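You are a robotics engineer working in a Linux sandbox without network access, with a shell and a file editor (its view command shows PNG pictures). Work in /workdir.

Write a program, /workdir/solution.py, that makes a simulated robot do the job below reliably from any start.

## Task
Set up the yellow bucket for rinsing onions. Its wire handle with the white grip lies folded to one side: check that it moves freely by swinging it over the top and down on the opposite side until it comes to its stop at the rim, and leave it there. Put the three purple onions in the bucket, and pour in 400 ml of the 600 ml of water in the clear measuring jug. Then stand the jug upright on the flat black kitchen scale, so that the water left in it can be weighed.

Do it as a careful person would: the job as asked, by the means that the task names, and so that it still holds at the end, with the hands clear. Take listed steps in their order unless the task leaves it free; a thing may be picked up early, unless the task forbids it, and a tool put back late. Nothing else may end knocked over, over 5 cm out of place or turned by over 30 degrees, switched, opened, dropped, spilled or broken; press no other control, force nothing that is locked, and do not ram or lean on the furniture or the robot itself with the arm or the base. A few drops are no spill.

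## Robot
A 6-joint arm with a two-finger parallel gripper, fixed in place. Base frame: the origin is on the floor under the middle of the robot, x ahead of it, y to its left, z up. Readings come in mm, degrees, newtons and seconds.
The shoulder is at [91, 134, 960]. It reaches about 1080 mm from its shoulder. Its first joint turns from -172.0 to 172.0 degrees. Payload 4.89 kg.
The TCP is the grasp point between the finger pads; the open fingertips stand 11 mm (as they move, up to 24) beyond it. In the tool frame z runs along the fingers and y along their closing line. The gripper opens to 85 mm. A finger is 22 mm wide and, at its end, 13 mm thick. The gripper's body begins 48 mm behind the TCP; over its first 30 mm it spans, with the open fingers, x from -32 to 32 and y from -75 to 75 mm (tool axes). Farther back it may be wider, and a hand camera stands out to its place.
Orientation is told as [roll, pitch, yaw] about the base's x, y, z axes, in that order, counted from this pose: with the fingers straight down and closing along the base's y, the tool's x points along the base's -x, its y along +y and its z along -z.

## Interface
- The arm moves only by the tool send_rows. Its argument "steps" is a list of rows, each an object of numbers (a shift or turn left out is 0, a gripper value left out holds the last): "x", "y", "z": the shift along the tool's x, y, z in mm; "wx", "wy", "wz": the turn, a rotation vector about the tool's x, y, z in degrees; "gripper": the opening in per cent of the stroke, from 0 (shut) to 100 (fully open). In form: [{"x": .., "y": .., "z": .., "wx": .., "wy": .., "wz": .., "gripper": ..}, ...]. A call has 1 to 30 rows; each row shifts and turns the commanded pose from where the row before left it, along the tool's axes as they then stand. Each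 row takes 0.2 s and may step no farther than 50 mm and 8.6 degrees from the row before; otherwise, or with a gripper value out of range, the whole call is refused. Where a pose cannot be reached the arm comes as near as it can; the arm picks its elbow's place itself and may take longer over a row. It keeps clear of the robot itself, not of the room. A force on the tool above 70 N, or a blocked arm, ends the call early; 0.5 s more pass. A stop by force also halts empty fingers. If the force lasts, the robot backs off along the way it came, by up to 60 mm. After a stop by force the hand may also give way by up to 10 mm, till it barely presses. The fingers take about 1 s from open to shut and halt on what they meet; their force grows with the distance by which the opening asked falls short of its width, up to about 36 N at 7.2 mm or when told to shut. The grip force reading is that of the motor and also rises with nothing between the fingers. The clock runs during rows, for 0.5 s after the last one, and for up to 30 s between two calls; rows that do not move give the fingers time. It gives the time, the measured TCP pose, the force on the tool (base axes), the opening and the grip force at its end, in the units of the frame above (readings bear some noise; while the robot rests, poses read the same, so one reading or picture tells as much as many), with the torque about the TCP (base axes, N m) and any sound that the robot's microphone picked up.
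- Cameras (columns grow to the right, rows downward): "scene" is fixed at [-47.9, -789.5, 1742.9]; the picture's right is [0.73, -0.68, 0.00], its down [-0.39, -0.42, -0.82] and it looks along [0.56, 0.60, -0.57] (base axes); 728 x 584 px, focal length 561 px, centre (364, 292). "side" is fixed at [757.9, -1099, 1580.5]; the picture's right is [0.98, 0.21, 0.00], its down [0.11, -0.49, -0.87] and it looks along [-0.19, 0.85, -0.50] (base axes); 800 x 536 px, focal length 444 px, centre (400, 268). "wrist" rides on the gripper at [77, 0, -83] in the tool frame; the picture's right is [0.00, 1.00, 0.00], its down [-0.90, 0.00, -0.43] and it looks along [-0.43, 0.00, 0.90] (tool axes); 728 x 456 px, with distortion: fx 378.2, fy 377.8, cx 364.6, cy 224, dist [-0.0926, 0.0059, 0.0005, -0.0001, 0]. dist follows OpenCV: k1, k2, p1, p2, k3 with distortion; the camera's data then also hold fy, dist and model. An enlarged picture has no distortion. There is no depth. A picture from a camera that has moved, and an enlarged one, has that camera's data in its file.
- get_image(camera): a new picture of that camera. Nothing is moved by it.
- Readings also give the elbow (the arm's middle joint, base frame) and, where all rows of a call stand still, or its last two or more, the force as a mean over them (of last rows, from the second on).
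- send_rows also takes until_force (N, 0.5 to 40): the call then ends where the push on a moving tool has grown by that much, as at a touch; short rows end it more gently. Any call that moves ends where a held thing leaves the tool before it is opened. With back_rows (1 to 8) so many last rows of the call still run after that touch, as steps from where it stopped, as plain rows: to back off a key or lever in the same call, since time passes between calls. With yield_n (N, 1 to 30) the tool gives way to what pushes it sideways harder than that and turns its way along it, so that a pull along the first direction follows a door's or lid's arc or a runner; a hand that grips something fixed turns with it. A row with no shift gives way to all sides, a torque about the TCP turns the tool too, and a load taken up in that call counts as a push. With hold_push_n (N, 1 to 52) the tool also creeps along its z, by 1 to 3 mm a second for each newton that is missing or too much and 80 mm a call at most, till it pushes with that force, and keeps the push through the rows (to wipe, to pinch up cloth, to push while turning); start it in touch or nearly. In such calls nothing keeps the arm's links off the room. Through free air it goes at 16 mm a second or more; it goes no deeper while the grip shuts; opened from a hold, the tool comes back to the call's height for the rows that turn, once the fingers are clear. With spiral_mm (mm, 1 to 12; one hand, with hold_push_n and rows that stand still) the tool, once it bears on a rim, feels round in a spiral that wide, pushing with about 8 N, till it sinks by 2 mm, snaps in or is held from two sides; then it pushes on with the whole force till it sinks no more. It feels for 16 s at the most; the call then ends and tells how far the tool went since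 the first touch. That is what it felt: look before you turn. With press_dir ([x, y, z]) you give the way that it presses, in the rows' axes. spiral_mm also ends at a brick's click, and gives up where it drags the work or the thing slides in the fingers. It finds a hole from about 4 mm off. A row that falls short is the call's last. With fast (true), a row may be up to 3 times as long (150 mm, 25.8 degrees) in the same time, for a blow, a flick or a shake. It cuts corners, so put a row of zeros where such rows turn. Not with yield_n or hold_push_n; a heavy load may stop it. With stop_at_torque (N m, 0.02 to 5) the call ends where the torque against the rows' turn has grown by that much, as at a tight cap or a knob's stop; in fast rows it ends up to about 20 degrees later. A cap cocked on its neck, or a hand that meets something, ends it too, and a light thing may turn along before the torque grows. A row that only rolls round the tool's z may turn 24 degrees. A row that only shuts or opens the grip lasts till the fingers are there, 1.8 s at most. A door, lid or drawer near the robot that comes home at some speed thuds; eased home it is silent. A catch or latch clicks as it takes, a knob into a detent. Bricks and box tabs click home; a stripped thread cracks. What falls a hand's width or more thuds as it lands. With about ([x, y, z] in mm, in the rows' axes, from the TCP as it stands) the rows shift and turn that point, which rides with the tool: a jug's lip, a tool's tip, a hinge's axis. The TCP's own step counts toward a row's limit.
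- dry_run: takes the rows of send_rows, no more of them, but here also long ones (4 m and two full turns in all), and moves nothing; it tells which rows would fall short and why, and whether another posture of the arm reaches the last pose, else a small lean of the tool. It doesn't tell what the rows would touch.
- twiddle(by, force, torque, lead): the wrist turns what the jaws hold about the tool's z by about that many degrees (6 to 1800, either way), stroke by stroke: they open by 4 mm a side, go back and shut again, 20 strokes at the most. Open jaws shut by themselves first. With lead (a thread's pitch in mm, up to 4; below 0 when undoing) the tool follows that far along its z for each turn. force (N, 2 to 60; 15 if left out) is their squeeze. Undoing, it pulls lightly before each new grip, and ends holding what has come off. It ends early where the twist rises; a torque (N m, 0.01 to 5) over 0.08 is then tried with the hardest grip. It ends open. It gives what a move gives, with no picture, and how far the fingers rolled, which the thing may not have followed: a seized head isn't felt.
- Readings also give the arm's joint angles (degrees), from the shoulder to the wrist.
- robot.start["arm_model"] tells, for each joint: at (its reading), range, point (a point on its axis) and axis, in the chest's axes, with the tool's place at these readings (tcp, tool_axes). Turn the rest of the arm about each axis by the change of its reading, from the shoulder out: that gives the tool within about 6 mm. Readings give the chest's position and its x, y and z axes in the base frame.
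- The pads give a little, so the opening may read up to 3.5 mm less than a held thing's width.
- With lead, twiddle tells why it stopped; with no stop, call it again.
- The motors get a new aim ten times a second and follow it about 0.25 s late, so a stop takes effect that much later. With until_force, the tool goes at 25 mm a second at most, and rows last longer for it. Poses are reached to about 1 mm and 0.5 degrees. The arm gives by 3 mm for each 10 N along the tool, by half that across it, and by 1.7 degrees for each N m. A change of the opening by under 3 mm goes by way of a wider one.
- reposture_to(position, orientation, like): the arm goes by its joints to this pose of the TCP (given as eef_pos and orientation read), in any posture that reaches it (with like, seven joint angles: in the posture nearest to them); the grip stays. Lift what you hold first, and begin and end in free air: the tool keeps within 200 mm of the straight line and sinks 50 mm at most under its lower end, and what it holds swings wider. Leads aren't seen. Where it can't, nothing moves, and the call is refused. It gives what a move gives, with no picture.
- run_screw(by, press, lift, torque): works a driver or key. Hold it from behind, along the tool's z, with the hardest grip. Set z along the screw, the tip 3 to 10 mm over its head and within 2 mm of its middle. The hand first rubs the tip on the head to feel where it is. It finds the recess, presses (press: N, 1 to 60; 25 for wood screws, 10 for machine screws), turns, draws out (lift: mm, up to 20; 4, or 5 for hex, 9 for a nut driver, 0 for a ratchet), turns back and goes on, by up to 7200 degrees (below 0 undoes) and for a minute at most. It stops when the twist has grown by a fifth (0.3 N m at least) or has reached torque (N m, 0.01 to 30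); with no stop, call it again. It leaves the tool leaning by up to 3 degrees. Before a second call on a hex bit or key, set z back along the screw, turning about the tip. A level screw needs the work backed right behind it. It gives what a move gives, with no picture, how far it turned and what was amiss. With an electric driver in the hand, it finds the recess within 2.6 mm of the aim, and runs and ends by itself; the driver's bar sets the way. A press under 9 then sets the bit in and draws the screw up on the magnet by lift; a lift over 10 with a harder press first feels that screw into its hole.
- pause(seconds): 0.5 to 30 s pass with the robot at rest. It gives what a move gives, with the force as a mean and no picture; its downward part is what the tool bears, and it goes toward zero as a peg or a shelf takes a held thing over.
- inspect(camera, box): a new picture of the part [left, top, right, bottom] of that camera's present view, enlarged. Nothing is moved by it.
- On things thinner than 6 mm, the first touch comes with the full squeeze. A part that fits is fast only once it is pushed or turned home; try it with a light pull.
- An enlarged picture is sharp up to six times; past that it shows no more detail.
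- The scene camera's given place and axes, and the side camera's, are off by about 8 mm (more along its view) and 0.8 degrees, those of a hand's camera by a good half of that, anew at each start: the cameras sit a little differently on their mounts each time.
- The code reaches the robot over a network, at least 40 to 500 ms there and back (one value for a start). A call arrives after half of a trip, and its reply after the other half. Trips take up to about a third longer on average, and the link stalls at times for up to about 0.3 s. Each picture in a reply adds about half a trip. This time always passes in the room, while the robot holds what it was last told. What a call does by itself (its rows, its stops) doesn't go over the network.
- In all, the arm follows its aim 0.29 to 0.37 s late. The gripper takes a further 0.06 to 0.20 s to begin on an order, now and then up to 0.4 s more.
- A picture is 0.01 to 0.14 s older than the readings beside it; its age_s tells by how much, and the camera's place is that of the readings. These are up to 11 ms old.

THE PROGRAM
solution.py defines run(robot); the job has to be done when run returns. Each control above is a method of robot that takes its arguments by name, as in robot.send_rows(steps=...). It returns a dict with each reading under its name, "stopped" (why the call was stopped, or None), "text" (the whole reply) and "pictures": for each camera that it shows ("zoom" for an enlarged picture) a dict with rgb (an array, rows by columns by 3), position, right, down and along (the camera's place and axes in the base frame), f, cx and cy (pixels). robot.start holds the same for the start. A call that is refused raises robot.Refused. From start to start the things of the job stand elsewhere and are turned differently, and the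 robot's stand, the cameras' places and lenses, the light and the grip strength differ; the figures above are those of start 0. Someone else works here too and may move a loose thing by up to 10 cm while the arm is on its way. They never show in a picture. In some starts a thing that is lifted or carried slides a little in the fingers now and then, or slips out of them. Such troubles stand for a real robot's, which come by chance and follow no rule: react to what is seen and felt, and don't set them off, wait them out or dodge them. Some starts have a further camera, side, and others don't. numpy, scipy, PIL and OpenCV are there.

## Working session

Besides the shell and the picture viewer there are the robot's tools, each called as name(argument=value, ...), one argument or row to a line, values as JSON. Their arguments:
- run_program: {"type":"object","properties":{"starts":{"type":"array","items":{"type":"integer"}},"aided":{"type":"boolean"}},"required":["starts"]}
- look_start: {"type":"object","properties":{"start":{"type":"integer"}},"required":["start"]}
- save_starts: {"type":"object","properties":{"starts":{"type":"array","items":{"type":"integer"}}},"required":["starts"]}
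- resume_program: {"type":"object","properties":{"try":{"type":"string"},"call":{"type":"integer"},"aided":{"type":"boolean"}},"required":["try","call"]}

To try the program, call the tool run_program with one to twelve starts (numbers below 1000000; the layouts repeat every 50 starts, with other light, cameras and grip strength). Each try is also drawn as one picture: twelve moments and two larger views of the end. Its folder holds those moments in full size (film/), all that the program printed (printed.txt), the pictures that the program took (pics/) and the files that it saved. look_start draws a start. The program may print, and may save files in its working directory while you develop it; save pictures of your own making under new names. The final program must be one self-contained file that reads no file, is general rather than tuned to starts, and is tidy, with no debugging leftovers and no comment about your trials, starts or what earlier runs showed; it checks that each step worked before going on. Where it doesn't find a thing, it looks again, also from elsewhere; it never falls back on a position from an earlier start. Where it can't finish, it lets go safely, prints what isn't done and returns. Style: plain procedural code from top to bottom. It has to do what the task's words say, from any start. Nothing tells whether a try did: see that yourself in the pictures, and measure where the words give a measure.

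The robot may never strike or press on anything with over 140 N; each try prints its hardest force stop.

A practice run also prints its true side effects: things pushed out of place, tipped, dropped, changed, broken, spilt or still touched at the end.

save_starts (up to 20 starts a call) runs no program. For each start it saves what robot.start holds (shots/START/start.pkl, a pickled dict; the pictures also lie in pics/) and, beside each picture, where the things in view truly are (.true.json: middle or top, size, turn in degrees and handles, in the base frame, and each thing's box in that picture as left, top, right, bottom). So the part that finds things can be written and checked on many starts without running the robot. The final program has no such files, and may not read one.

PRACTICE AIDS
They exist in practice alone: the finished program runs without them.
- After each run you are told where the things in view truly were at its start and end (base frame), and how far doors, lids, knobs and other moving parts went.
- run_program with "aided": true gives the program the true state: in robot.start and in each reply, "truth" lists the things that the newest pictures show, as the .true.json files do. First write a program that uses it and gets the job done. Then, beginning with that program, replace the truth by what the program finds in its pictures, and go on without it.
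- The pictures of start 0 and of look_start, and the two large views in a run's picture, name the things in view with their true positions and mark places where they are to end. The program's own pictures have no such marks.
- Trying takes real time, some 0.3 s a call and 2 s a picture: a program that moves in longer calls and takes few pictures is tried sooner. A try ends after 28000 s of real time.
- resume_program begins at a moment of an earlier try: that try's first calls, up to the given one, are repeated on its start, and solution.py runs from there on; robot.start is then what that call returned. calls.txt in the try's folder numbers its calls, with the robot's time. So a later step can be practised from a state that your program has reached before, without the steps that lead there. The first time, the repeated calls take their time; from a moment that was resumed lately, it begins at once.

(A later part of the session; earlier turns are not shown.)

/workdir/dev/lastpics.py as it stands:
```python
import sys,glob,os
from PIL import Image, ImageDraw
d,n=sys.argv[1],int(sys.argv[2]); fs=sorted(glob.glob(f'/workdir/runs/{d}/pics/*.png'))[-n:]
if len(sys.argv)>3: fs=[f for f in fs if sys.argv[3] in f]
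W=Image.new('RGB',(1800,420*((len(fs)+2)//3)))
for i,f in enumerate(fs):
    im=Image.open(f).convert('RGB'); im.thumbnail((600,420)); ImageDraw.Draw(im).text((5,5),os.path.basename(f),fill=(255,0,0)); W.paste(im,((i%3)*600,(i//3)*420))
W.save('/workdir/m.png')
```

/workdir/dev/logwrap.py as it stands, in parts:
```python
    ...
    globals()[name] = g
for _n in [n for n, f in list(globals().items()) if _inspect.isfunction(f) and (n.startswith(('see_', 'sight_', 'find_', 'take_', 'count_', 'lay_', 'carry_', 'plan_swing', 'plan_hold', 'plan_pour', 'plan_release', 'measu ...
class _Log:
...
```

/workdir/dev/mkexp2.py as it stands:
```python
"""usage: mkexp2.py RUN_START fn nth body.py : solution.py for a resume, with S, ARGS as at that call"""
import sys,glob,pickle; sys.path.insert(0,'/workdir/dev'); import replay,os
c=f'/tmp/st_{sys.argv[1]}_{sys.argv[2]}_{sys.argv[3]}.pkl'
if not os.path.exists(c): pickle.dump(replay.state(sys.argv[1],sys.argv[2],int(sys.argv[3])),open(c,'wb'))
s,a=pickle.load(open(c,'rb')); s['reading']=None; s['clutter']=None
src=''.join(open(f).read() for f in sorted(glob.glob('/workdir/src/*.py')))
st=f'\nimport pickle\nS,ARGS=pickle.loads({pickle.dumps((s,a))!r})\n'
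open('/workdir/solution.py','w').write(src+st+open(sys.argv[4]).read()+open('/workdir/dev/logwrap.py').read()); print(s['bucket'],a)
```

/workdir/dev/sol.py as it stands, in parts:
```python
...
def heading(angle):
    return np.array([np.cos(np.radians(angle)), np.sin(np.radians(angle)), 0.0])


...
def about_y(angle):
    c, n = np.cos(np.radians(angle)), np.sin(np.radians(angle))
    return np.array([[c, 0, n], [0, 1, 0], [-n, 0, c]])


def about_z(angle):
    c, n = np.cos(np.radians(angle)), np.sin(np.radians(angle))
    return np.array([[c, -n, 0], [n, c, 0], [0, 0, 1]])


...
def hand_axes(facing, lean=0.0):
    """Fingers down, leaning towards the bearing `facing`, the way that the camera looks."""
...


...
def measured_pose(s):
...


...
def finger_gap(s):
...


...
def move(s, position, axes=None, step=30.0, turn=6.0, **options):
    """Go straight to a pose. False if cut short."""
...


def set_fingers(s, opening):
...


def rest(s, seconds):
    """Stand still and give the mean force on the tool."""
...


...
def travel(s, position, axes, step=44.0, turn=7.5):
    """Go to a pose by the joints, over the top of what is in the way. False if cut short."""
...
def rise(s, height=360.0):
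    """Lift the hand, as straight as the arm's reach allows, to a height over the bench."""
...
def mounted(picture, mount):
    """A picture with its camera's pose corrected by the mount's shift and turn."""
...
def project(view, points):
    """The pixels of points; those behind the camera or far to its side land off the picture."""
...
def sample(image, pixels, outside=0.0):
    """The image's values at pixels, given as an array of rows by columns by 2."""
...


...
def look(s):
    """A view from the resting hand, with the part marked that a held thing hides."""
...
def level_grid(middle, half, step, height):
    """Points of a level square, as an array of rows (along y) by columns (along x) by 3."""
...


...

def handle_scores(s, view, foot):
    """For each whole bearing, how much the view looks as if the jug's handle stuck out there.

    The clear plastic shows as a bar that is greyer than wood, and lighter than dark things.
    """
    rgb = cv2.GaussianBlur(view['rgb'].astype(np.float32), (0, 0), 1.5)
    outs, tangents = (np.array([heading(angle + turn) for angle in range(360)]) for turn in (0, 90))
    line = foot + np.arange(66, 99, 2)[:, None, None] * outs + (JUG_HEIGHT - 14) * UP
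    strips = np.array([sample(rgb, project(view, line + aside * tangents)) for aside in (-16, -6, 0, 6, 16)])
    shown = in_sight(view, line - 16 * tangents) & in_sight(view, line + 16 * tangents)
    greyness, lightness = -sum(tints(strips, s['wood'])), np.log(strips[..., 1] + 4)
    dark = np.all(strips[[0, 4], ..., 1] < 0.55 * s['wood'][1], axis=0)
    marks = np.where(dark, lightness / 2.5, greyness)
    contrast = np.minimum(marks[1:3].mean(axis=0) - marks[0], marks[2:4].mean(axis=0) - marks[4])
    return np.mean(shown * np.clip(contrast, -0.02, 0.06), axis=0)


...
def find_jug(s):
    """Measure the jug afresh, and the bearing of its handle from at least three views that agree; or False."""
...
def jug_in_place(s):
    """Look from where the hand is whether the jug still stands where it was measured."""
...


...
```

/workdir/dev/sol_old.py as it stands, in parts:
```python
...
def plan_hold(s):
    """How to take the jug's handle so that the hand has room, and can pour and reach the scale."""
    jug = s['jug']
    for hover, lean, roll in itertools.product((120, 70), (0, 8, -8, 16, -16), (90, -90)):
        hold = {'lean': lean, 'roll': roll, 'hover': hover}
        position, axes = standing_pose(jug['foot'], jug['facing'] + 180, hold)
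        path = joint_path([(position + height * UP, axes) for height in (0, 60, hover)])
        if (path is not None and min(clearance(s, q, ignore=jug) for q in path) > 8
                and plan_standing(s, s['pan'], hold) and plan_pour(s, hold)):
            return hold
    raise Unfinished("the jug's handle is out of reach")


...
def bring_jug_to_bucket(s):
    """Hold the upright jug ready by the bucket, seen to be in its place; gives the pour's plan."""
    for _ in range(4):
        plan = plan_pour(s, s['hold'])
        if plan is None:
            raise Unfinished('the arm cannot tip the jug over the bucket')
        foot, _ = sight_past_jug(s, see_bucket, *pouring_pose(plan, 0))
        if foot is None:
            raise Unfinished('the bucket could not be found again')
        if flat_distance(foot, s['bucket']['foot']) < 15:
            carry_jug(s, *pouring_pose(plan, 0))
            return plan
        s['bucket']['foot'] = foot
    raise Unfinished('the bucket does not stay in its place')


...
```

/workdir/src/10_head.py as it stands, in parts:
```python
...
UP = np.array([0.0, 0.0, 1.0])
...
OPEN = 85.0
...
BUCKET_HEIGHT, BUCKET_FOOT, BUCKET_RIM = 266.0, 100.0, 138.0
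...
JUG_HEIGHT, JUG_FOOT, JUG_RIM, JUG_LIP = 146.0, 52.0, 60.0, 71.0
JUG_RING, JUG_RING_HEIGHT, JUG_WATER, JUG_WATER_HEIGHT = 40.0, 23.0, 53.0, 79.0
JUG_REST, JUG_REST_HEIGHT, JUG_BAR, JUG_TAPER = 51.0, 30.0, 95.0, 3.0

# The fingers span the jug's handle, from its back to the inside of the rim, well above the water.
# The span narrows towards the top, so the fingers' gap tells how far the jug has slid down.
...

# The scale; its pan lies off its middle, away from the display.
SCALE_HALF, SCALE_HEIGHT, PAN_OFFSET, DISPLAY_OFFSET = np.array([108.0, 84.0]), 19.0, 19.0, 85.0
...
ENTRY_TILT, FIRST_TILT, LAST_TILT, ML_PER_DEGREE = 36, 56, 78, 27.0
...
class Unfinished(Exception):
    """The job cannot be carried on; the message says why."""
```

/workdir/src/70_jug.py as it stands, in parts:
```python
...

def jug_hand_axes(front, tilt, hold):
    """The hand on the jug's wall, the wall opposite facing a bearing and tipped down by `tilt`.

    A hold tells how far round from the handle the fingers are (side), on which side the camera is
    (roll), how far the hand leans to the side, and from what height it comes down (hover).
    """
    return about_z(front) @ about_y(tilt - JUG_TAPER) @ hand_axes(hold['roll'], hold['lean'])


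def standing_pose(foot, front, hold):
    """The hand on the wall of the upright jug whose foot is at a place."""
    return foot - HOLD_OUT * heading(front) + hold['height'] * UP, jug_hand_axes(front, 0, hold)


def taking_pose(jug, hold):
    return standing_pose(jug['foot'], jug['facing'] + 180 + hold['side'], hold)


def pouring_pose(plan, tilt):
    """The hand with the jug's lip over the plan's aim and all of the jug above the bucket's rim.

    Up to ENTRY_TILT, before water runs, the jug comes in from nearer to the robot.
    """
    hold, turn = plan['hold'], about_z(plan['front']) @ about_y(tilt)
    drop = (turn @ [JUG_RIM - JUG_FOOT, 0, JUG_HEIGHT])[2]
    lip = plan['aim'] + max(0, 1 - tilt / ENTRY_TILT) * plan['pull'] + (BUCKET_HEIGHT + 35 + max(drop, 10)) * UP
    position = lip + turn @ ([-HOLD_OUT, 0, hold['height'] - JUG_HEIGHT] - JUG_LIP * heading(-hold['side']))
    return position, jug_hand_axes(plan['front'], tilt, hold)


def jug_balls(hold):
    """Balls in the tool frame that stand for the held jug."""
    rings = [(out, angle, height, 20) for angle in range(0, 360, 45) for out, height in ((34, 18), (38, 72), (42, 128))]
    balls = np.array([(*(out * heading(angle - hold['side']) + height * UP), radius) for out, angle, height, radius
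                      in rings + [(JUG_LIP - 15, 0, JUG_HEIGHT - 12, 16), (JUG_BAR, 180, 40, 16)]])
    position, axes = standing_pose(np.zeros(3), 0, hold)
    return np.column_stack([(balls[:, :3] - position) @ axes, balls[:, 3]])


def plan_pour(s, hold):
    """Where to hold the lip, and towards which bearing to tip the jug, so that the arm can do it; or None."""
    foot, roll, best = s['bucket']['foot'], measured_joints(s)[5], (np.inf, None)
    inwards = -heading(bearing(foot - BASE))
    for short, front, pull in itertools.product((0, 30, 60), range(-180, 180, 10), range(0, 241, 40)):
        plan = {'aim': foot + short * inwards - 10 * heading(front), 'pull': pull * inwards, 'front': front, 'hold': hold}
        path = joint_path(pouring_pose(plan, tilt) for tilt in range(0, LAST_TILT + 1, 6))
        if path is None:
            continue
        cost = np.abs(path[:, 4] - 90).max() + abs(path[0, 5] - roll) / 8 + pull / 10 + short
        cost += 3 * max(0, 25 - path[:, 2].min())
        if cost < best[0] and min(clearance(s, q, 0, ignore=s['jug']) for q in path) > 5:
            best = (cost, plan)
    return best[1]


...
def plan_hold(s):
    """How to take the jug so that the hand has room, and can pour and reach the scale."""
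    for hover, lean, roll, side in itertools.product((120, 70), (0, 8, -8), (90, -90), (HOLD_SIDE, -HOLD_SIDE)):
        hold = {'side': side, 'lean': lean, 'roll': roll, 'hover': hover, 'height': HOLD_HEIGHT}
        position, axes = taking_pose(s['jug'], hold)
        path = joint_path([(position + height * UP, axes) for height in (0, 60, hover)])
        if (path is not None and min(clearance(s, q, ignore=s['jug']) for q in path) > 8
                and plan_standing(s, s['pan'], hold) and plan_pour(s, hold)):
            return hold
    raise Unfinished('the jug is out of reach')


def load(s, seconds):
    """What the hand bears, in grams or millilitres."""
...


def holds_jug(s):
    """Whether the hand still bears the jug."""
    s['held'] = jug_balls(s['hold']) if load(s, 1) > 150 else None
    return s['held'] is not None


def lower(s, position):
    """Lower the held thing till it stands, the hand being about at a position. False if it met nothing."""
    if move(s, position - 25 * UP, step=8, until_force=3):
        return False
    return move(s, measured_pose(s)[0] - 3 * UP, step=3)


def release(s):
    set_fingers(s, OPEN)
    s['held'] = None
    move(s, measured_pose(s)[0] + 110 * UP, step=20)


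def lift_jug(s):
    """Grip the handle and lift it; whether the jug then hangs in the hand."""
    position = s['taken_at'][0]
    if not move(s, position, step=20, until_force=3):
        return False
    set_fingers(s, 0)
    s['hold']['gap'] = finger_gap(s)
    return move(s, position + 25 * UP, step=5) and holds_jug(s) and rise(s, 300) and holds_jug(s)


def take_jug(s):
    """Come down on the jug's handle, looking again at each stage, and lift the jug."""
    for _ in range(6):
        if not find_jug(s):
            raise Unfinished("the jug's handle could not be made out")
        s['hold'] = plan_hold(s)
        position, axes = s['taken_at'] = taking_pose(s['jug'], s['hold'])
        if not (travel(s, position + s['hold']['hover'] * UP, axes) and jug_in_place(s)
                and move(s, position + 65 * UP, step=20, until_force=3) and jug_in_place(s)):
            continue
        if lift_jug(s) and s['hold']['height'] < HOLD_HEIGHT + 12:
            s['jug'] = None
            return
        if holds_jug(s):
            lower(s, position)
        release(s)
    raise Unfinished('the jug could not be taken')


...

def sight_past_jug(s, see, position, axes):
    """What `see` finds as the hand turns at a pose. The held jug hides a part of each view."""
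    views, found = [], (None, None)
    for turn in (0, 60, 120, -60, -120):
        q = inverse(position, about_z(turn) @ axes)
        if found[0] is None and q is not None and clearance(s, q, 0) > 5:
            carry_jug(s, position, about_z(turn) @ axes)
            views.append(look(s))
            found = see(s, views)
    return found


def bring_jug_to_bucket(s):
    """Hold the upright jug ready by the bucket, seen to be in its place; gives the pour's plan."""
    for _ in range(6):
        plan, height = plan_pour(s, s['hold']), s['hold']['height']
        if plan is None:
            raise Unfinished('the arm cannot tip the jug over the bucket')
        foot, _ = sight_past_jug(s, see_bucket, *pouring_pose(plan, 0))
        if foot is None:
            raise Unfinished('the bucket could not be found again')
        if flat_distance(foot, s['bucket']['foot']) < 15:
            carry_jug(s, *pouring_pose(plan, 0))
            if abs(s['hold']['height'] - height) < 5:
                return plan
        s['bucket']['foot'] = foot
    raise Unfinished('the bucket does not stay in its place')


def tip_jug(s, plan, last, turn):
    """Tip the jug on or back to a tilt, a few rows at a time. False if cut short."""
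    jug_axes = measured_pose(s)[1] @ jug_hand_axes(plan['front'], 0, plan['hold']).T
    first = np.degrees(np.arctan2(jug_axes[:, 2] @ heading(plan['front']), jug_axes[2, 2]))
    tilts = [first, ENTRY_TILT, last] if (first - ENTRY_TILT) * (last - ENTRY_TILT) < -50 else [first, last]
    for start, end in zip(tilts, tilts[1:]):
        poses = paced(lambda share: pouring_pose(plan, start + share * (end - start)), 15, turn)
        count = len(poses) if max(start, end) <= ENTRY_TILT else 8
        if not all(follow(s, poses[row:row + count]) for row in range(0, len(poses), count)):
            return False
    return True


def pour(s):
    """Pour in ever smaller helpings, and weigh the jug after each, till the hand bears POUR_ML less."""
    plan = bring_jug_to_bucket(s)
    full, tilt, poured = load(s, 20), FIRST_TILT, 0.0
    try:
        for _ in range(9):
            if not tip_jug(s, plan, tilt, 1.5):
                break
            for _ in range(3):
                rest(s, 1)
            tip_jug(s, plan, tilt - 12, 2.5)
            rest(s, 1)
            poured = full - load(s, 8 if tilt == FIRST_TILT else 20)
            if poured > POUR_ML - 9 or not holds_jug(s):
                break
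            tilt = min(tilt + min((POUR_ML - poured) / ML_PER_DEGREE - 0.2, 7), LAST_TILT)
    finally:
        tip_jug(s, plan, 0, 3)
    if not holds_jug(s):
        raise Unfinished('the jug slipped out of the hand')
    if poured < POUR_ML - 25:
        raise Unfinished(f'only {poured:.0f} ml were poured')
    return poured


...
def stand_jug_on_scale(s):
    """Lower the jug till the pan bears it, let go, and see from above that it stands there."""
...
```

```bash
cd /workdir && ls dev/*.py | tr '\n' ' '; sed -n '/^def level_grid/,/^$/p' src/*.py; sed -n '/^def see_jug_on_pan/,/^def /p;/^def see_scale_in_place/,/^def /p' src/40_things.py; grep -n "finger_gap" src/*.py; grep -l plan_hold dev/*.py
```

```text
dev/aided1.py dev/aided2.py dev/aided3.py dev/aided4.py dev/b_pinch.py dev/calib_all.py dev/clr.py dev/clr2.py dev/core0.py dev/dbg_b.py dev/dbg_b2.py dev/dbg_c.py dev/dbg_col.py dev/dbg_h.py dev/dbg_jug.py dev/dbg_jug2.py dev/dbg_jug3.py dev/dbg_o.py dev/dbg_o2.py dev/dbg_o3.py dev/dbg_s.py dev/e1.py dev/e2.py dev/e3.py dev/e4.py dev/e5.py dev/e6.py dev/e7.py dev/e8.py dev/e9.py dev/ends.py dev/final_045.py dev/final_053.py dev/good_037.py dev/good_041.py dev/good_052.py dev/held.py dev/inject.py dev/inject2.py dev/io_.py dev/kin.py dev/lastpics.py dev/lib.py dev/logwrap.py dev/mkexp.py dev/mkexp2.py dev/mv.py dev/overlay.py dev/plan_all.py dev/plan_jug.py dev/plan_sw.py dev/planswing.py dev/probe1.py dev/prof.py dev/replay.py dev/rimfit.py dev/routes.py dev/selfc.py dev/selfc2.py dev/selfc3.py dev/showlog.py dev/slice.py dev/slide2.py dev/slides.py dev/slides2.py dev/sol.py dev/sol_old.py dev/t_b.py dev/t_h.py dev/t_held.py dev/t_on.py dev/t_on2.py dev/t_wood.py dev/test_see.py dev/truthdata.py dev/tslide.py dev/v.py dev/vis0.py def level_grid(middle, half,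 step, height):
    """Points of a level square, as an array of rows (along y) by columns (along x) by 3."""
    x, y = np.meshgrid(*(np.arange(m - h, m + h + 1e-6, step) for m, h in zip(middle[:2], half)))
    return np.dstack([x, y, np.full(x.shape, height)])

def see_scale_in_place(s, view):
    """Whether a view, of a part of the scale at least, shows its edges where they were."""
    middle, way = s['pan'] + PAN_OFFSET * s['display'], s['display']
    points = level_grid(middle, (170, 170), 2.0, middle[2])
    wood, darkest = wood_and_darkest(s, [view], points)
    outside = np.max(np.abs((points - middle) @ np.stack([way, np.cross(UP, way)], 1)) - SCALE_HALF, axis=2)
    inner, outer = (np.isfinite(darkest) & (outside > least) & (outside < least + 15) for least in (-27, 12))
    return min(inner.sum(), outer.sum()) > 200 and max(wood[inner].mean(), np.mean(darkest[outer] < 0.45)) < 0.06


def see_jug_on_pan(s, view, step=1.5):
def see_jug_on_pan(s, view, step=1.5):
    """Whether a view from above shows the jug's water, a bluish disc, upon the scale's pan."""
    points = level_grid(s['pan'], (90, 90), step, s['pan'][2] + JUG_REST_HEIGHT)
    blue = -tints(sample(view['rgb'], project(view, points)), s['wood'])[0]
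    scores = on_rings(blue, JUG_REST - 4, 5, step) - on_rings(blue, JUG_REST + 5, 5, step)
    return scores[np.linalg.norm((points - s['pan'])[..., :2], axis=2) < 28].max() > 0.05


# ---------------------------------------------------------------- seeing what else stands there

def see_clutter(s, views, step=12.0):
src/20_arm.py:188:def finger_gap(s):
src/60_steps.py:24:    return 40 < finger_gap(s) < 78
src/70_jug.py:112:    s['hold']['gap'] = finger_gap(s)
src/90_run.py:8:    if s['held'] is not None and finger_gap(s) > 20:
src/90_run.py:11:        if not (travel(s, position + 60 * UP, axes, step=25, turn=4) and lower(s, position)) and finger_gap(s) > 20:
dev/b_pinch.py
dev/final_045.py
dev/final_053.py
dev/good_037.py
dev/good_041.py
dev/good_052.py
dev/inject.py
dev/logwrap.py
dev/plan_all.py
dev/plan_jug.py
dev/routes.py
dev/sol.py
dev/sol_old.py
```

```bash
cd /workdir && cat dev/plan_jug.py; cat dev/plan_all.py | head -60; python3 - <<'E'
p='src/70_jug.py'; t=open(p).read()
a=t.index('def jug_hand_axes'); b=t.index('def plan_pour(')
t=t[:a]+'''def jug_hand_axes(front, tilt, hold):
    """The hand on the back of the jug's wall, the front facing a bearing and tipped down by `tilt`.

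    A hold tells how far round from the handle the fingers are (side), on which side the camera is
    (roll), how far the hand leans to the side, and from what height it comes down (hover).
    """
    return about_z(front) @ about_y(tilt - JUG_TAPER) @ hand_axes(hold['roll'], hold['lean'])


def standing_pose(foot, front, hold):
    """The hand on the wall of the upright jug whose foot is at a place."""
    return foot - HOLD_OUT * heading(front) + HOLD_HEIGHT * UP, jug_hand_axes(front, 0, hold)


def taking_pose(jug, hold):
    return standing_pose(jug['foot'], jug['facing'] + 180 + hold['side'], hold)


def pouring_pose(plan, tilt):
    """The hand with the jug's lip over the plan's aim, and the jug above the bucket's rim even if it slides.

    Up to ENTRY_TILT, before water runs, the jug comes in from nearer to the robot.
    """
    hold, turn = plan['hold'], about_z(plan['front']) @ about_y(tilt)
    drop = (turn @ [JUG_RIM - JUG_FOOT, 0, JUG_HEIGHT + LONGEST_SLIDE])[2]
    lip = plan['aim'] + max(0, 1 - tilt / ENTRY_TILT) * plan['pull'] + (BUCKET_HEIGHT + 12 + max(drop, 25)) * UP
    position = lip + turn @ ([-HOLD_OUT, 0, HOLD_HEIGHT - JUG_HEIGHT] - JUG_LIP * heading(-hold['side']))
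    return position, jug_hand_axes(plan['front'], tilt, hold)


def in_tool_frame(points, hold):
    """Where points that are measured from the jug's foot lie for the hand that holds it."""
    position, axes = standing_pose(np.zeros(3), 0, hold)
    return (points - position) @ axes


def jug_balls(hold):
    """Balls in the tool frame that stand for the held jug, and for the room that it takes if it slides."""
    rings = itertools.product(range(0, 360, 45), ((34, 20 - LONGEST_SLIDE), (35, 22), (38, 72), (42, 128)))
    balls = [(angle, out, height, 20) for angle, (out, height) in rings]
    balls += [(0, JUG_LIP - 15, JUG_HEIGHT - 12, 16), (180, JUG_BAR, 40, 16), (180, JUG_BAR, 40 - LONGEST_SLIDE, 16)]
    return np.array([(*in_tool_frame(out * heading(angle - hold['side']) + height * UP, hold), radius)
                     for angle, out, height, radius in balls])


'''+t[b:]
t=t.replace(", 'hover': hover, 'height': HOLD_HEIGHT}",", 'hover': hover}")
a=t.index('def holds_jug'); b=t.index('def sight_past_jug(')
t=t[:a]+'''def holds_jug(s):
    """Whether the fingers still have the jug's wall between them."""
    return 1 < finger_gap(s) < 9


def jug_slide(s):
    """How far the full jug has slid down in the fingers, by the look of its water."""
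    position, axes = measured_pose(s)
    return see_water_depth(look(s), position + axes @ in_tool_frame(JUG_WATER_HEIGHT * UP, s['hold']))


def lower(s, position):
    """Lower the held thing till it stands, the hand being about at a position. False if it met nothing."""
    if move(s, position - 25 * UP, step=8, until_force=3):
        return False
    return move(s, measured_pose(s)[0] - 3 * UP, step=3)


def release(s):
    set_fingers(s, OPEN)
    s['held'] = None
    move(s, measured_pose(s)[0] + 110 * UP, step=20)


def lift_jug(s, position):
    """Pinch the jug's wall at a position and lift it; whether the jug then hangs well in the hand."""
    if not move(s, position, step=20, until_force=3):
        return False
    set_fingers(s, 0)
    s['held'] = jug_balls(s['hold'])
    return (holds_jug(s) and move(s, position + 25 * UP, step=5) and load(s, 2) > 250
            and rise(s, 300) and holds_jug(s) and jug_slide(s) < SMALL_SLIDE)


def take_jug(s):
    """Come down on the jug beside its handle, looking again at each stage, and lift it."""
    for _ in range(6):
        if not find_jug(s):
            raise Unfinished("the jug's handle could not be made out")
        s['hold'] = plan_hold(s)
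        position, axes = s['taken_at'] = taking_pose(s['jug'], s['hold'])
        if not (travel(s, position + s['hold']['hover'] * UP, axes) and jug_in_place(s)
                and move(s, position + 65 * UP, step=20, until_force=3) and jug_in_place(s)):
            continue
        if lift_jug(s, position):
            return
        if holds_jug(s):
            lower(s, position)
        release(s)
    raise Unfinished('the jug could not be taken')


def carry_jug(s, position, axes):
    if not (travel(s, position, axes, step=25, turn=4) and holds_jug(s)):
        raise Unfinished('the jug slipped or was stopped on its way')


'''+t[b:]
t=t.replace("plan, height = plan_pour(s, s['hold']), s['hold']['height']","plan = plan_pour(s, s['hold'])")
t=t.replace("""            if abs(s['hold']['height'] - height) < 5:
                return plan
""","""            return plan
""")
t=t.replace('''def tip_jug(''','''def fetch_jug(s):
    """Bring the jug to the bucket, and give the pour's plan. If it has slid far, put it back and take it anew."""
    for allowed in (SMALL_SLIDE, SMALL_SLIDE, 2 * SMALL_SLIDE):
        take_jug(s)
        jug, s['jug'] = s['jug'], None
        plan = bring_jug_to_bucket(s)
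        if jug_slide(s) < allowed:
            return plan
        position, axes = s['taken_at']
        carry_jug(s, position + 90 * UP, axes)
        if not lower(s, position):
            raise Unfinished('the jug could not be set down for a new grip')
        release(s)
        s['jug'] = jug
    raise Unfinished('the jug keeps sliding in the fingers')


def tip_jug(''')
t=t.replace("""    plan = bring_jug_to_bucket(s)
    full, tilt""","""    plan = fetch_jug(s)
    full, tilt""")
open(p,'w').write(t)
p='src/10_head.py'; t=open(p).read()
a=t.index("# The fingers span the jug's handle"); b=t.index('# The scale;')
t=t[:a]+'''# The fingers pinch the jug's wall beside its handle, above the water. It can slide down in them
# by LONGEST_SLIDE before it falls.
HOLD_OUT, HOLD_HEIGHT, HOLD_SIDE = 56.5, 114.0, 32.0
SMALL_SLIDE, LONGEST_SLIDE = 15.0, 45.0

'''+t[b:]
open(p,'w').write(t)
p='src/40_things.py'; t=open(p).read()
t=t.replace('''def handle_scores(''','''def see_water_depth(view, middle):
    """How far below a place the water of the held jug lies. It is a disc that is greener than all around it."""
    rgb = cv2.GaussianBlur(view['rgb'].astype(np.float32), (0, 0), 1.0) + 10
    green = np.log(rgb[..., 1] / rgb[..., 0])
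    ring = np.array([heading(angle) for angle in range(0, 360, 6)])
    depths, scores = np.arange(-6.0, 56.0, 2.0), []
    for depth in depths:
        middles = level_grid(middle, (10, 10), 1.0, middle[2] - depth).reshape(-1, 1, 3)
        inner, outer = (sample(green, project(view, middles + (JUG_WATER + out) * ring)) for out in (-1.2, 1.2))
        scores.append(np.clip(inner - outer, -0.017, 0.05).mean(axis=1).max())
    return depths[np.argmax(scores)]


def handle_scores(''')
open(p,'w').write(t)
p='src/90_run.py'; t=open(p).read()
t=t.replace("finger_gap(s) > 20","finger_gap(s) > 1").replace("        take_jug(s)\n","")
open(p,'w').write(t)
p='dev/logwrap.py'; t=open(p).read()
t=t.replace("'lower', ","'lower', 'jug_slide', ")
open(p,'w').write(t)
E
sh build.sh; cp dev/final_053.py solution.py; python3 - <<'E'
import sys,pickle; sys.path.insert(0,'/workdir/dev')
import sol,io_,numpy as np
from sol import *
L=pickle.load(open('/workdir/runs/056_start523/log.pkl','rb')); cal=io_.cal('/workdir/runs/054_start523')
hold={'side': -32.0, 'lean': 0, 'roll': 90, 'hover': 120}
for k,n in ((12,146),(16,150),(21,156)):
    p,R=measured_pose({'reading':L[k][2]}); v=mounted(io_.load(f'/workdir/runs/056_start523/pics/{n}_wrist.png'),cal['mount'])
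    print(see_water_depth(v,p+R@in_tool_frame(JUG_WATER_HEIGHT*UP,hold)))
E
```

```text
import sys,time; sys.path.insert(0,'/workdir/dev')
import numpy as np,sol,truthdata
rng=np.random.default_rng(int(sys.argv[2]) if len(sys.argv)>2 else 0); D=float(sys.argv[1])
def shift(): return D*sol.heading(rng.uniform(0,360))
for st in range(50):
    s=truthdata.things(st); s['pan']=s['scale']; s['reading']={'joint angles':[0,0,0,60,60,90,0]}
    s['bucket']['foot']+=shift(); s['jug']['foot']+=shift(); s['onions']=[]; s['held']=None
    try:
        h=sol.plan_hold(s); q=sol.inverse(*sol.standing_pose(s['jug']['foot'],s['jug']['facing']+180,h)); s['reading']['joint angles'][6]=q[5]
        s['held']=sol.jug_balls(h); s['jug']=None; p=sol.plan_pour(s,h)
        pos,ax=sol.pouring_pose(p,0); loc=(s['bucket']['foot']+266*sol.UP+138*np.array([sol.heading(a) for a in range(0,360,10)])-pos)@ax-sol.CAMERA_PLACE
        z=loc@[-.43,0,.9]; vis=(np.abs(loc[:,1]/z)<1)&(np.abs(loc@[-.9,0,-.43]/z)<.6)
        print(st,(h['lean'],h['roll'],p['spout'],round(sol.flat_distance(p['aim'],s['bucket']['foot'])),round(np.linalg.norm(p['pull'])),'%d%%'%(100*vis.mean())),end='; ')
    except sol.Unfinished: print(st,'NOHOLD',s['bucket']['foot'][:2].round(),s['jug']['foot'][:2].round(),end='; ')
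import sys,time; sys.path.insert(0,'/workdir/dev')
import numpy as np,sol,truthdata
rng=np.random.default_rng(int(sys.argv[2]) if len(sys.argv)>2 else 0); D=float(sys.argv[1])
def shift(): return D*sol.heading(rng.uniform(0,360))
for st in range(50):
    s=truthdata.things(st); s['pan']=s['scale']; s['reading']={'joint angles':[0,0,0,60,60,90,0]}
    s['bucket']['foot']+=shift(); s['jug']['foot']+=shift(); s['onions']=[o+shift() for o in s['onions']]
    out=[st]; t=time.time()
    sol.travel=lambda s,p,a,**k:(p,a)
    for side in (0,180):
        f=s['bucket']['facing']+side; g=sol.grip_middle(s['bucket'],f); r=sol.go_to_view(s,g,f+180,25,230,90)
        if r:
            c=r[0]+r[1]@sol.CAMERA_PLACE-g; out.append('g%.0f'%np.degrees(np.arctan2(c@sol.heading(f),c[2])))
        else: out.append('NOVIEW')
    if len(sys.argv)>3:
        try: out.append({k:v for k,v in sol.plan_swing(s,[]).items() if k!='leans'})
        except sol.Unfinished: out.append('NOSWING'+str(s['bucket']['foot'][:2].round())+str(round(s['bucket']['facing'])))
    for o in s['onions']:
        try:
            a=sol.plan_onion_grasp(s,o,[]); out.append('o%.0f'%sol.clearance(s,sol.inverse(o,a),ignore=o))
        except sol.Unfinished: out.append('NOONION'+str(o[:2].round()))
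    s['onions']=[]; s['held']=np.array([[0,0,3,33]])
    try: out.append('r%.0f'%(sol.plan_release(s)[0][2]-900))
    except sol.Unfinished: out.append('NOREL')
    s['held']=None
    try:
        h=sol.plan_hold(s); s['held']=sol.jug_balls(h); s['jug']=None; p=sol.plan_pour(s,h); out+=[(h['lean'],h['roll']),(p['spout'],round(sol.flat_distance(p['aim'],s['bucket']['foot']))) if p else 'NOPOUR']
    except sol.Unfinished: out.append('NOHOLD'+str(s['bucket']['foot'][:2].round())+str(s['jug']['foot'][:2].round()))
    print(*out,'%.1fs'%(time.time()-t),end='\n')
2.0
2.0
50.0
```

```bash
cd /workdir && sed -i "s/sol.standing_pose(s\['jug'\]\['foot'\],s\['jug'\]\['facing'\]+180,h)/sol.taking_pose(s['jug'],h)/; s/(h\['lean'\],h\['roll'\],p\['spout'\]/(h['lean'],h['roll'],int(h['side']),p['front']/" dev/plan_jug.py && nproc && (python3 dev/plan_jug.py 0 > /tmp/p0.txt & python3 dev/plan_jug.py 100 1 > /tmp/p1.txt & wait); cat /tmp/p0.txt; echo; echo; cat /tmp/p1.txt
```

```text
2
0 (0, 90, 32, -180, 10, 120, '58%'); 1 (0, 90, 32, -170, 10, 160, '52%'); 2 (0, 90, 32, -180, 10, 160, '52%'); 3 (0, 90, 32, -170, 10, 80, '58%'); 4 (0, 90, -32, -20, 10, 0, '100%'); 5 (0, 90, 32, -170, 10, 40, '63%'); 6 (0, 90, 32, -180, 10, 120, '58%'); 7 (0, 90, 32, -180, 10, 200, '52%'); 8 (0, 90, 32, 170, 10, 80, '58%'); 9 (0, 90, 32, 170, 10, 120, '52%'); 10 (0, 90, 32, -180, 10, 80, '58%'); 11 (0, 90, 32, -170, 10, 120, '58%'); 12 (0, 90, 32, -170, 10, 120, '58%'); 13 (0, 90, 32, -180, 10, 40, '63%'); 14 (0, 90, 32, -180, 10, 120, '52%'); 15 (0, 90, 32, -170, 10, 120, '58%'); 16 (0, 90, 32, -180, 10, 80, '58%'); 17 (0, 90, 32, -180, 10, 240, '41%'); 18 (0, 90, 32, -170, 10, 200, '47%'); 19 (0, 90, 32, -180, 10, 40, '63%'); 20 (0, 90, 32, -170, 10, 120, '58%'); 21 (0, 90, 32, -180, 10, 80, '58%');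 22 (0, 90, 32, -170, 10, 80, '58%'); 23 (0, 90, -32, -160, 10, 160, '86%'); 24 (0, 90, 32, -170, 10, 160, '58%'); 25 (0, 90, 32, -180, 10, 120, '58%'); 26 (0, 90, 32, -180, 10, 160, '52%'); 27 (0, 90, 32, -180, 10, 80, '58%'); 28 (0, 90, 32, -180, 10, 80, '58%'); 29 (0, 90, 32, -180, 10, 40, '63%'); 30 (0, 90, 32, -170, 10, 120, '58%'); 31 (0, 90, -32, -170, 10, 160, '80%'); 32 (0, 90, 32, -170, 10, 80, '58%'); 33 (0, 90, 32, -180, 10, 80, '58%'); 34 (0, 90, 32, -170, 10, 80, '58%'); 35 (0, 90, 32, -180, 10, 120, '52%'); 36 (0, 90, 32, -170, 10, 120, '58%'); 37 (0, 90, 32, -180, 10, 80, '58%'); 38 (0, 90, 32, -180, 10, 120, '58%'); 39 (0, 90, 32, -180, 10, 200, '47%'); 40 (0, 90, 32, -170, 10, 120, '58%'); 41 (0, 90, 32, -180, 10, 120, '58%'); 42 (0, 90, 32, -170, 10, 120, '58%'); 43 (0, 90, 32, -170, 10, 80, '58%'); 44 (0, 90, 32, -170, 10, 200, '52%'); 45 (0, 90, 32, -160, 10, 200, '55%'); 46 (0, 90, 32, -170, 10, 200, '52%'); 47 (0, 90, 32, -170, 10, 160, '52%'); 48 (0, 90, 32, 170, 10, 80, '58%'); 49 (0, 90, 32, -180, 10, 80, '58%'); 

0 (0, 90, 32, -180, 10, 0, '58%'); 1 (0, 90, 32, -170, 21, 240, '33%'); 2 (0, 90, 32, -170, 10, 160, '52%'); 3 (0, 90, 32, -180, 10, 120, '58%'); 4 (0, 90, 32, 20, 10, 0, '58%'); 5 (0, 90, 32, 0, 10, 0, '58%'); 6 (0, 90, 32, -170, 10, 80, '58%'); 7 (0, 90, 32, -170, 10, 200, '52%'); 8 (0, 90, 32, -180, 10, 160, '58%'); 9 (0, 90, 32, -180, 10, 160, '52%'); 10 (0, 90, 32, 170, 10, 40, '63%'); 11 (0, 90, 32, -170, 10, 40, '63%'); 12 (0, 90, 32, -170, 10, 200, '52%'); 13 (0, 90, 32, 10, 10, 0, '58%'); 14 (0, 90, -32, -160, 10, 240, '66%'); 15 (0, 90, 32, -170, 10, 40, '63%'); 16 (0, 90, -32, -180, 10, 40, '86%'); 17 (0, 90, 32, -180, 10, 120, '58%'); 18 (0, 90, 32, -170, 51, 240, '30%'); 19 (0, 90, 32, 10, 10, 0, '58%'); 20 (0, 90, 32, -180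, 10, 40, '63%'); 21 (0, 90, 32, 0, 10, 0, '58%'); 22 (0, 90, 32, -180, 10, 80, '58%'); 23 (0, 90, 32, -170, 10, 80, '58%'); 24 (8, 90, 32, -160, 50, 200, '41%'); 25 (0, 90, 32, 170, 10, 40, '63%'); 26 (0, 90, 32, -170, 10, 240, '41%'); 27 (0, 90, 32, -170, 10, 120, '58%'); 28 (0, 90, 32, 170, 10, 120, '52%'); 29 (0, 90, 32, 170, 10, 80, '58%'); 30 (0, 90, 32, -160, 10, 200, '50%'); 31 (0, 90, -32, -40, 10, 0, '100%'); 32 (0, 90, 32, -170, 10, 120, '58%'); 33 (0, 90, 32, -170, 10, 160, '52%'); 34 (0, 90, 32, 170, 10, 80, '58%'); 35 (0, 90, 32, -170, 10, 240, '44%'); 36 (0, 90, 32, -180, 10, 160, '52%'); 37 (0, -90, -32, 0, 10, 0, '58%'); 38 (0, 90, 32, 170, 10, 80, '58%'); 39 (8, 90, 32, -180, 10, 240, '38%'); 40 (0, 90, 32, -180, 10, 0, '58%'); 41 (0, 90, -32, 170, 10, 160, '75%'); 42 (0, 90, 32, -180, 10, 120, '58%'); 43 (0, 90, 32, -180, 10, 80, '58%'); 44 (0, 90, 32, -160, 10, 160, '58%'); 45 (0, 90, 32, -170, 10, 120, '58%'); 46 (0, 90, 32, -160, 10, 160, '58%'); 47 (0, 90, 32, -160, 10, 200, '52%'); 48 (0, 90, 32, -180, 10, 200, '50%'); 49 (0, 90, 32, -170, 10, 40, '63%'); 
```

```bash
cd /workdir && sed -i 's/(90, -90), (HOLD_SIDE, -HOLD_SIDE))/(90, -90), (-HOLD_SIDE, HOLD_SIDE))/' src/70_jug.py && cat > dev/b_pinch.py <<'E'

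def snap(s):
    rb = s['robot']; rb.get_image(camera='wrist')
    if 'side' in s['cams']:
        c = s['cams']['side']; p = measured_pose(s)[0] - 50 * UP - c['position']
        u = c['cx'] + c['f'] * (p @ c['right']) / (p @ c['along']); v = c['cy'] + c['f'] * (p @ c['down']) / (p @ c['along'])
        rb.inspect(camera='side', box=[int(u - 80), int(max(v - 60, 0)), int(u + 80), int(v + 60)])
def run(robot):
    s = S; s['robot'] = robot; s['reading'] = robot.start; rest(s, 0.5)
    s['cams'] = {'side': robot.get_image(camera='side')['pictures']['side']}
    _tip = tip_jug
    def tip(s, plan, last, turn):
        r = _tip(s, plan, last, turn); print('tilt', last, r, s['reading']['wrist_torque'], s['reading']['gripper_width'])
        if turn != 2.5: snap(s)
        return r
    globals()['tip_jug'] = tip
    print(pour(s))
    stand_jug_on_scale(s)
E
python3 dev/mkexp2.py 054_523 plan_hold 1 dev/b_pinch.py
```

```text
{'foot': array([628.85018815, 263.63191016, 897.89796446]), 'spout': np.float64(66.87700338758158), 'facing': np.float64(66.87700338758158)} ()
```

resume_program(
  try="054_start523",
  call=105,
)

```text
start 523: the program ran to its end; ended at 528 s after 101 calls; force stops 0; side effects: spilled 17 ml or g; something was spilt; picture: runs/057_start523/film.png
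truly, at the start (base frame, mm): bucket handle middle [682.0, 390.0, 1138.0], turned to -93.0 degrees (shut 93.0, open -93.0); red onion middle [608.0, -123.0, 932.0], turned 155.0 degrees; bucket middle [627.0, 269.0, 1032.0], turned -24.0 degrees; red onion middle [644.0, -4.0, 931.0], turned 153.0 degrees; red onion middle [842.0, -123.0, 926.0], turned 4.0 degrees; measuring jug middle [633.0, -272.0, 972.0], turned -157.0 degrees; kitchen scale pan top [662.0, -500.0, 918.0], turned -90.0 degrees
truly, at the end (base frame, mm): bucket handle middle [575.0, 141.0, 1138.0], turned to 93.0 degrees (shut 93.0, open -93.0); bucket middle [628.0, 262.0, 1032.0], turned -24.0 degrees; measuring jug middle [646.0, -494.0, 990.0], turned 174.0 degrees; kitchen scale pan top [662.0, -500.0, 918.0], turned -90.0 degrees; kitchen scale middle [644.0, -500.0, 909.0], turned -90.0 degrees; large sizing ring middle [860.0, -564.0, 949.0], turned 0.0 degrees; small sizing ring middle [705.0, -659.0, 936.0], turned 0.0 degrees; kitchen scale tare button middle [558.0, -555.0, 919.0], slid to -0.0 (shut 0.0, open 2.0); marker pen middle [874.0, -400.0, 909.0], turned -82.0 degrees; lid middle [1024.0, -470.0, 996.0], turned -90.0 degrees; onion middle [866.0, -724.0, 941.0], turned 0.0 degrees; onion middle [932.0, -680.0, 944.0], turned 0.0 degrees; sample box middle [1024.0, -470.0, 949.0], turned -90.0 degrees
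truly, parts that move: bucket handle turns from 93 (shut) to -93 (open) degrees: -93 at the start, -93 to 93 on the way, 93 at the end; kitchen scale tare button slides from 0 (shut) to 2 (open) mm: -0 at the start, -0 to -0 on the way, -0 at the end; spray bottle trigger turns from 0 (shut) to 20 (open) degrees: -0 at the start, -0 to -0 on the way, -0 at the end; left packing bench drawer slides from 0 (shut) to 415 (open) mm: 0 at the start, 0 to 0 on the way, 0 at the end; right packing bench drawer slides from 0 (shut) to 415 (open) mm: 0 at the start, 0 to 0 on the way, 0 at the end
tilt 56 True [-0.03, 0.11, 0.02] 3.4
tilt 44 True [0.01, 0.06, 0.0] 3.4
tilt 63 True [-0.04, 0.11, 0.01] 3.4
tilt 51 True [-0.02, 0.13, -0.01] 3.4
tilt 66.74155623513421 True [-0.04, 0.12, 0.0] 3.4
tilt 54.74155623513421 True [-0.06, 0.08, -0.02] 3.4
tilt 67.65153471514327 True [-0.05, 0.1, -0.04] 3.4
tilt 55.65153471514327 True [-0.07, 0.05, 0.03] 3.4
tilt 68.18396949446898 True [-0.08, 0.12, 0.01] 3.4
tilt 56.18396949446898 True [-0.03, 0.11, 0.02] 3.4
tilt 0 True [0.05, -0.17, 0.0] 3.4
391.4373088685015
```

```bash
cd /workdir; cp dev/final_053.py solution.py; grep -v "see_jug \|fit_bucket" runs/057_start523/notes.txt | cut -c1-170; python3 -c "
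import pickle
L=pickle.load(open('runs/057_start523/log.pkl','rb'))
print(sum(r.get('wall',0) for _,_,r in L))"; python3 dev/lastpics.py 057_start523 16 zoom
```

```text
  12 t=   0.0 best_bearing -> -157.2  (0.0s)
  12 t=   0.0 find_jug -> True  (3.8s)
  12 t=   0.0 plan_pour -> {aim:[638.2, 267.1, 897.9],pull:[-145.2, -67.3, -0.0],front:-160,hold:{side:-32.0,lean:0,roll:90,hover:120}}  (4.2s)
  12 t=   0.0 plan_hold -> {side:-32.0,lean:0,roll:90,hover:120}  (4.2s)
  15 t=   0.0 jug_in_place -> True  (0.1s)
  18 t=   0.0 jug_in_place -> True  (0.1s)
  22 t= 282.6 load -> 752.3  (0.0s)
  25 t=   0.0 see_water_depth -> 6.0  (0.5s)
  25 t=   0.0 jug_slide -> 6.0  (0.6s)
  25 t=   0.0 take_jug -> None  (9.0s)
  25 t=   0.0 plan_pour -> {aim:[638.2, 267.1, 897.9],pull:[-145.2, -67.3, -0.0],front:-160,hold:{side:-32.0,lean:0,roll:90,hover:120}}  (3.3s)
  27 t= 302.9 carry_jug -> None  (1.3s)
  29 t=   0.0 see_bucket -> [[627.9, 264.1, 897.9],67.2]  (0.5s)
  29 t=   0.0 sight_past_jug -> [[627.9, 264.1, 897.9],67.2]  (1.9s)
  30 t= 306.5 carry_jug -> None  (0.0s)
  30 t= 306.5 bring_jug_to_bucket -> {aim:[638.2, 267.1, 897.9],pull:[-145.2, -67.3, -0.0],front:-160,hold:{side:-32.0,lean:0,roll:90,hover:120}}  (5.3s)
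  32 t=   0.0 see_water_depth -> 6.0  (0.3s)
  32 t=   0.0 jug_slide -> 6.0  (0.4s)
  33 SLOW pause 20 32s
  33 t= 328.6 load -> 762.5  (0.0s)
  34 SLOW send_rows 27 33s
  35 SLOW send_rows 8 47s
  36 SLOW send_rows 8 106s
  39 SLOW pause 1 83s
  40 SLOW pause 1 94s
  41 SLOW pause 1 80s
  42 SLOW send_rows 7 108s
  44 t= 357.4 load -> 607.5  (0.0s)
  45 SLOW send_rows 8 25s
  46 SLOW send_rows 7 92s
  49 SLOW pause 1 112s
  50 SLOW pause 1 125s
  51 SLOW pause 1 79s
  52 SLOW send_rows 7 112s
  54 SLOW pause 20 45s
  54 t= 391.0 load -> 468.9  (0.0s)
  55 SLOW send_rows 8 39s
  56 SLOW send_rows 5 35s
  59 SLOW pause 1 50s
  60 SLOW pause 1 44s
  61 SLOW pause 1 35s
  62 SLOW send_rows 7 42s
  64 SLOW pause 20 36s
  64 t= 424.4 load -> 392.5  (0.0s)
  65 SLOW send_rows 8 34s
  69 SLOW pause 1 49s
  70 SLOW pause 1 47s
  71 SLOW pause 1 46s
  72 SLOW send_rows 7 51s
  74 SLOW pause 20 30s
  74 t= 457.2 load -> 382.3  (0.0s)
  79 SLOW pause 1 39s
  81 SLOW pause 1 25s
  84 t= 490.1 load -> 371.0  (0.0s)
  91 t= 511.7 carry_jug -> None  (2.2s)
  93 t=   0.0 see_scale_in_place -> True  (0.0s)
  95 STOP stopped in row 9: the force on the tool changed by as much as was asked; the commanded pose now lies on the row's line, as far along as the tool got at [617.8, 
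  96 t= 520.2 lower -> True  (0.0s)
 101 t=   0.0 see_jug_on_pan -> True  (0.0s)
2247.242996931076
```

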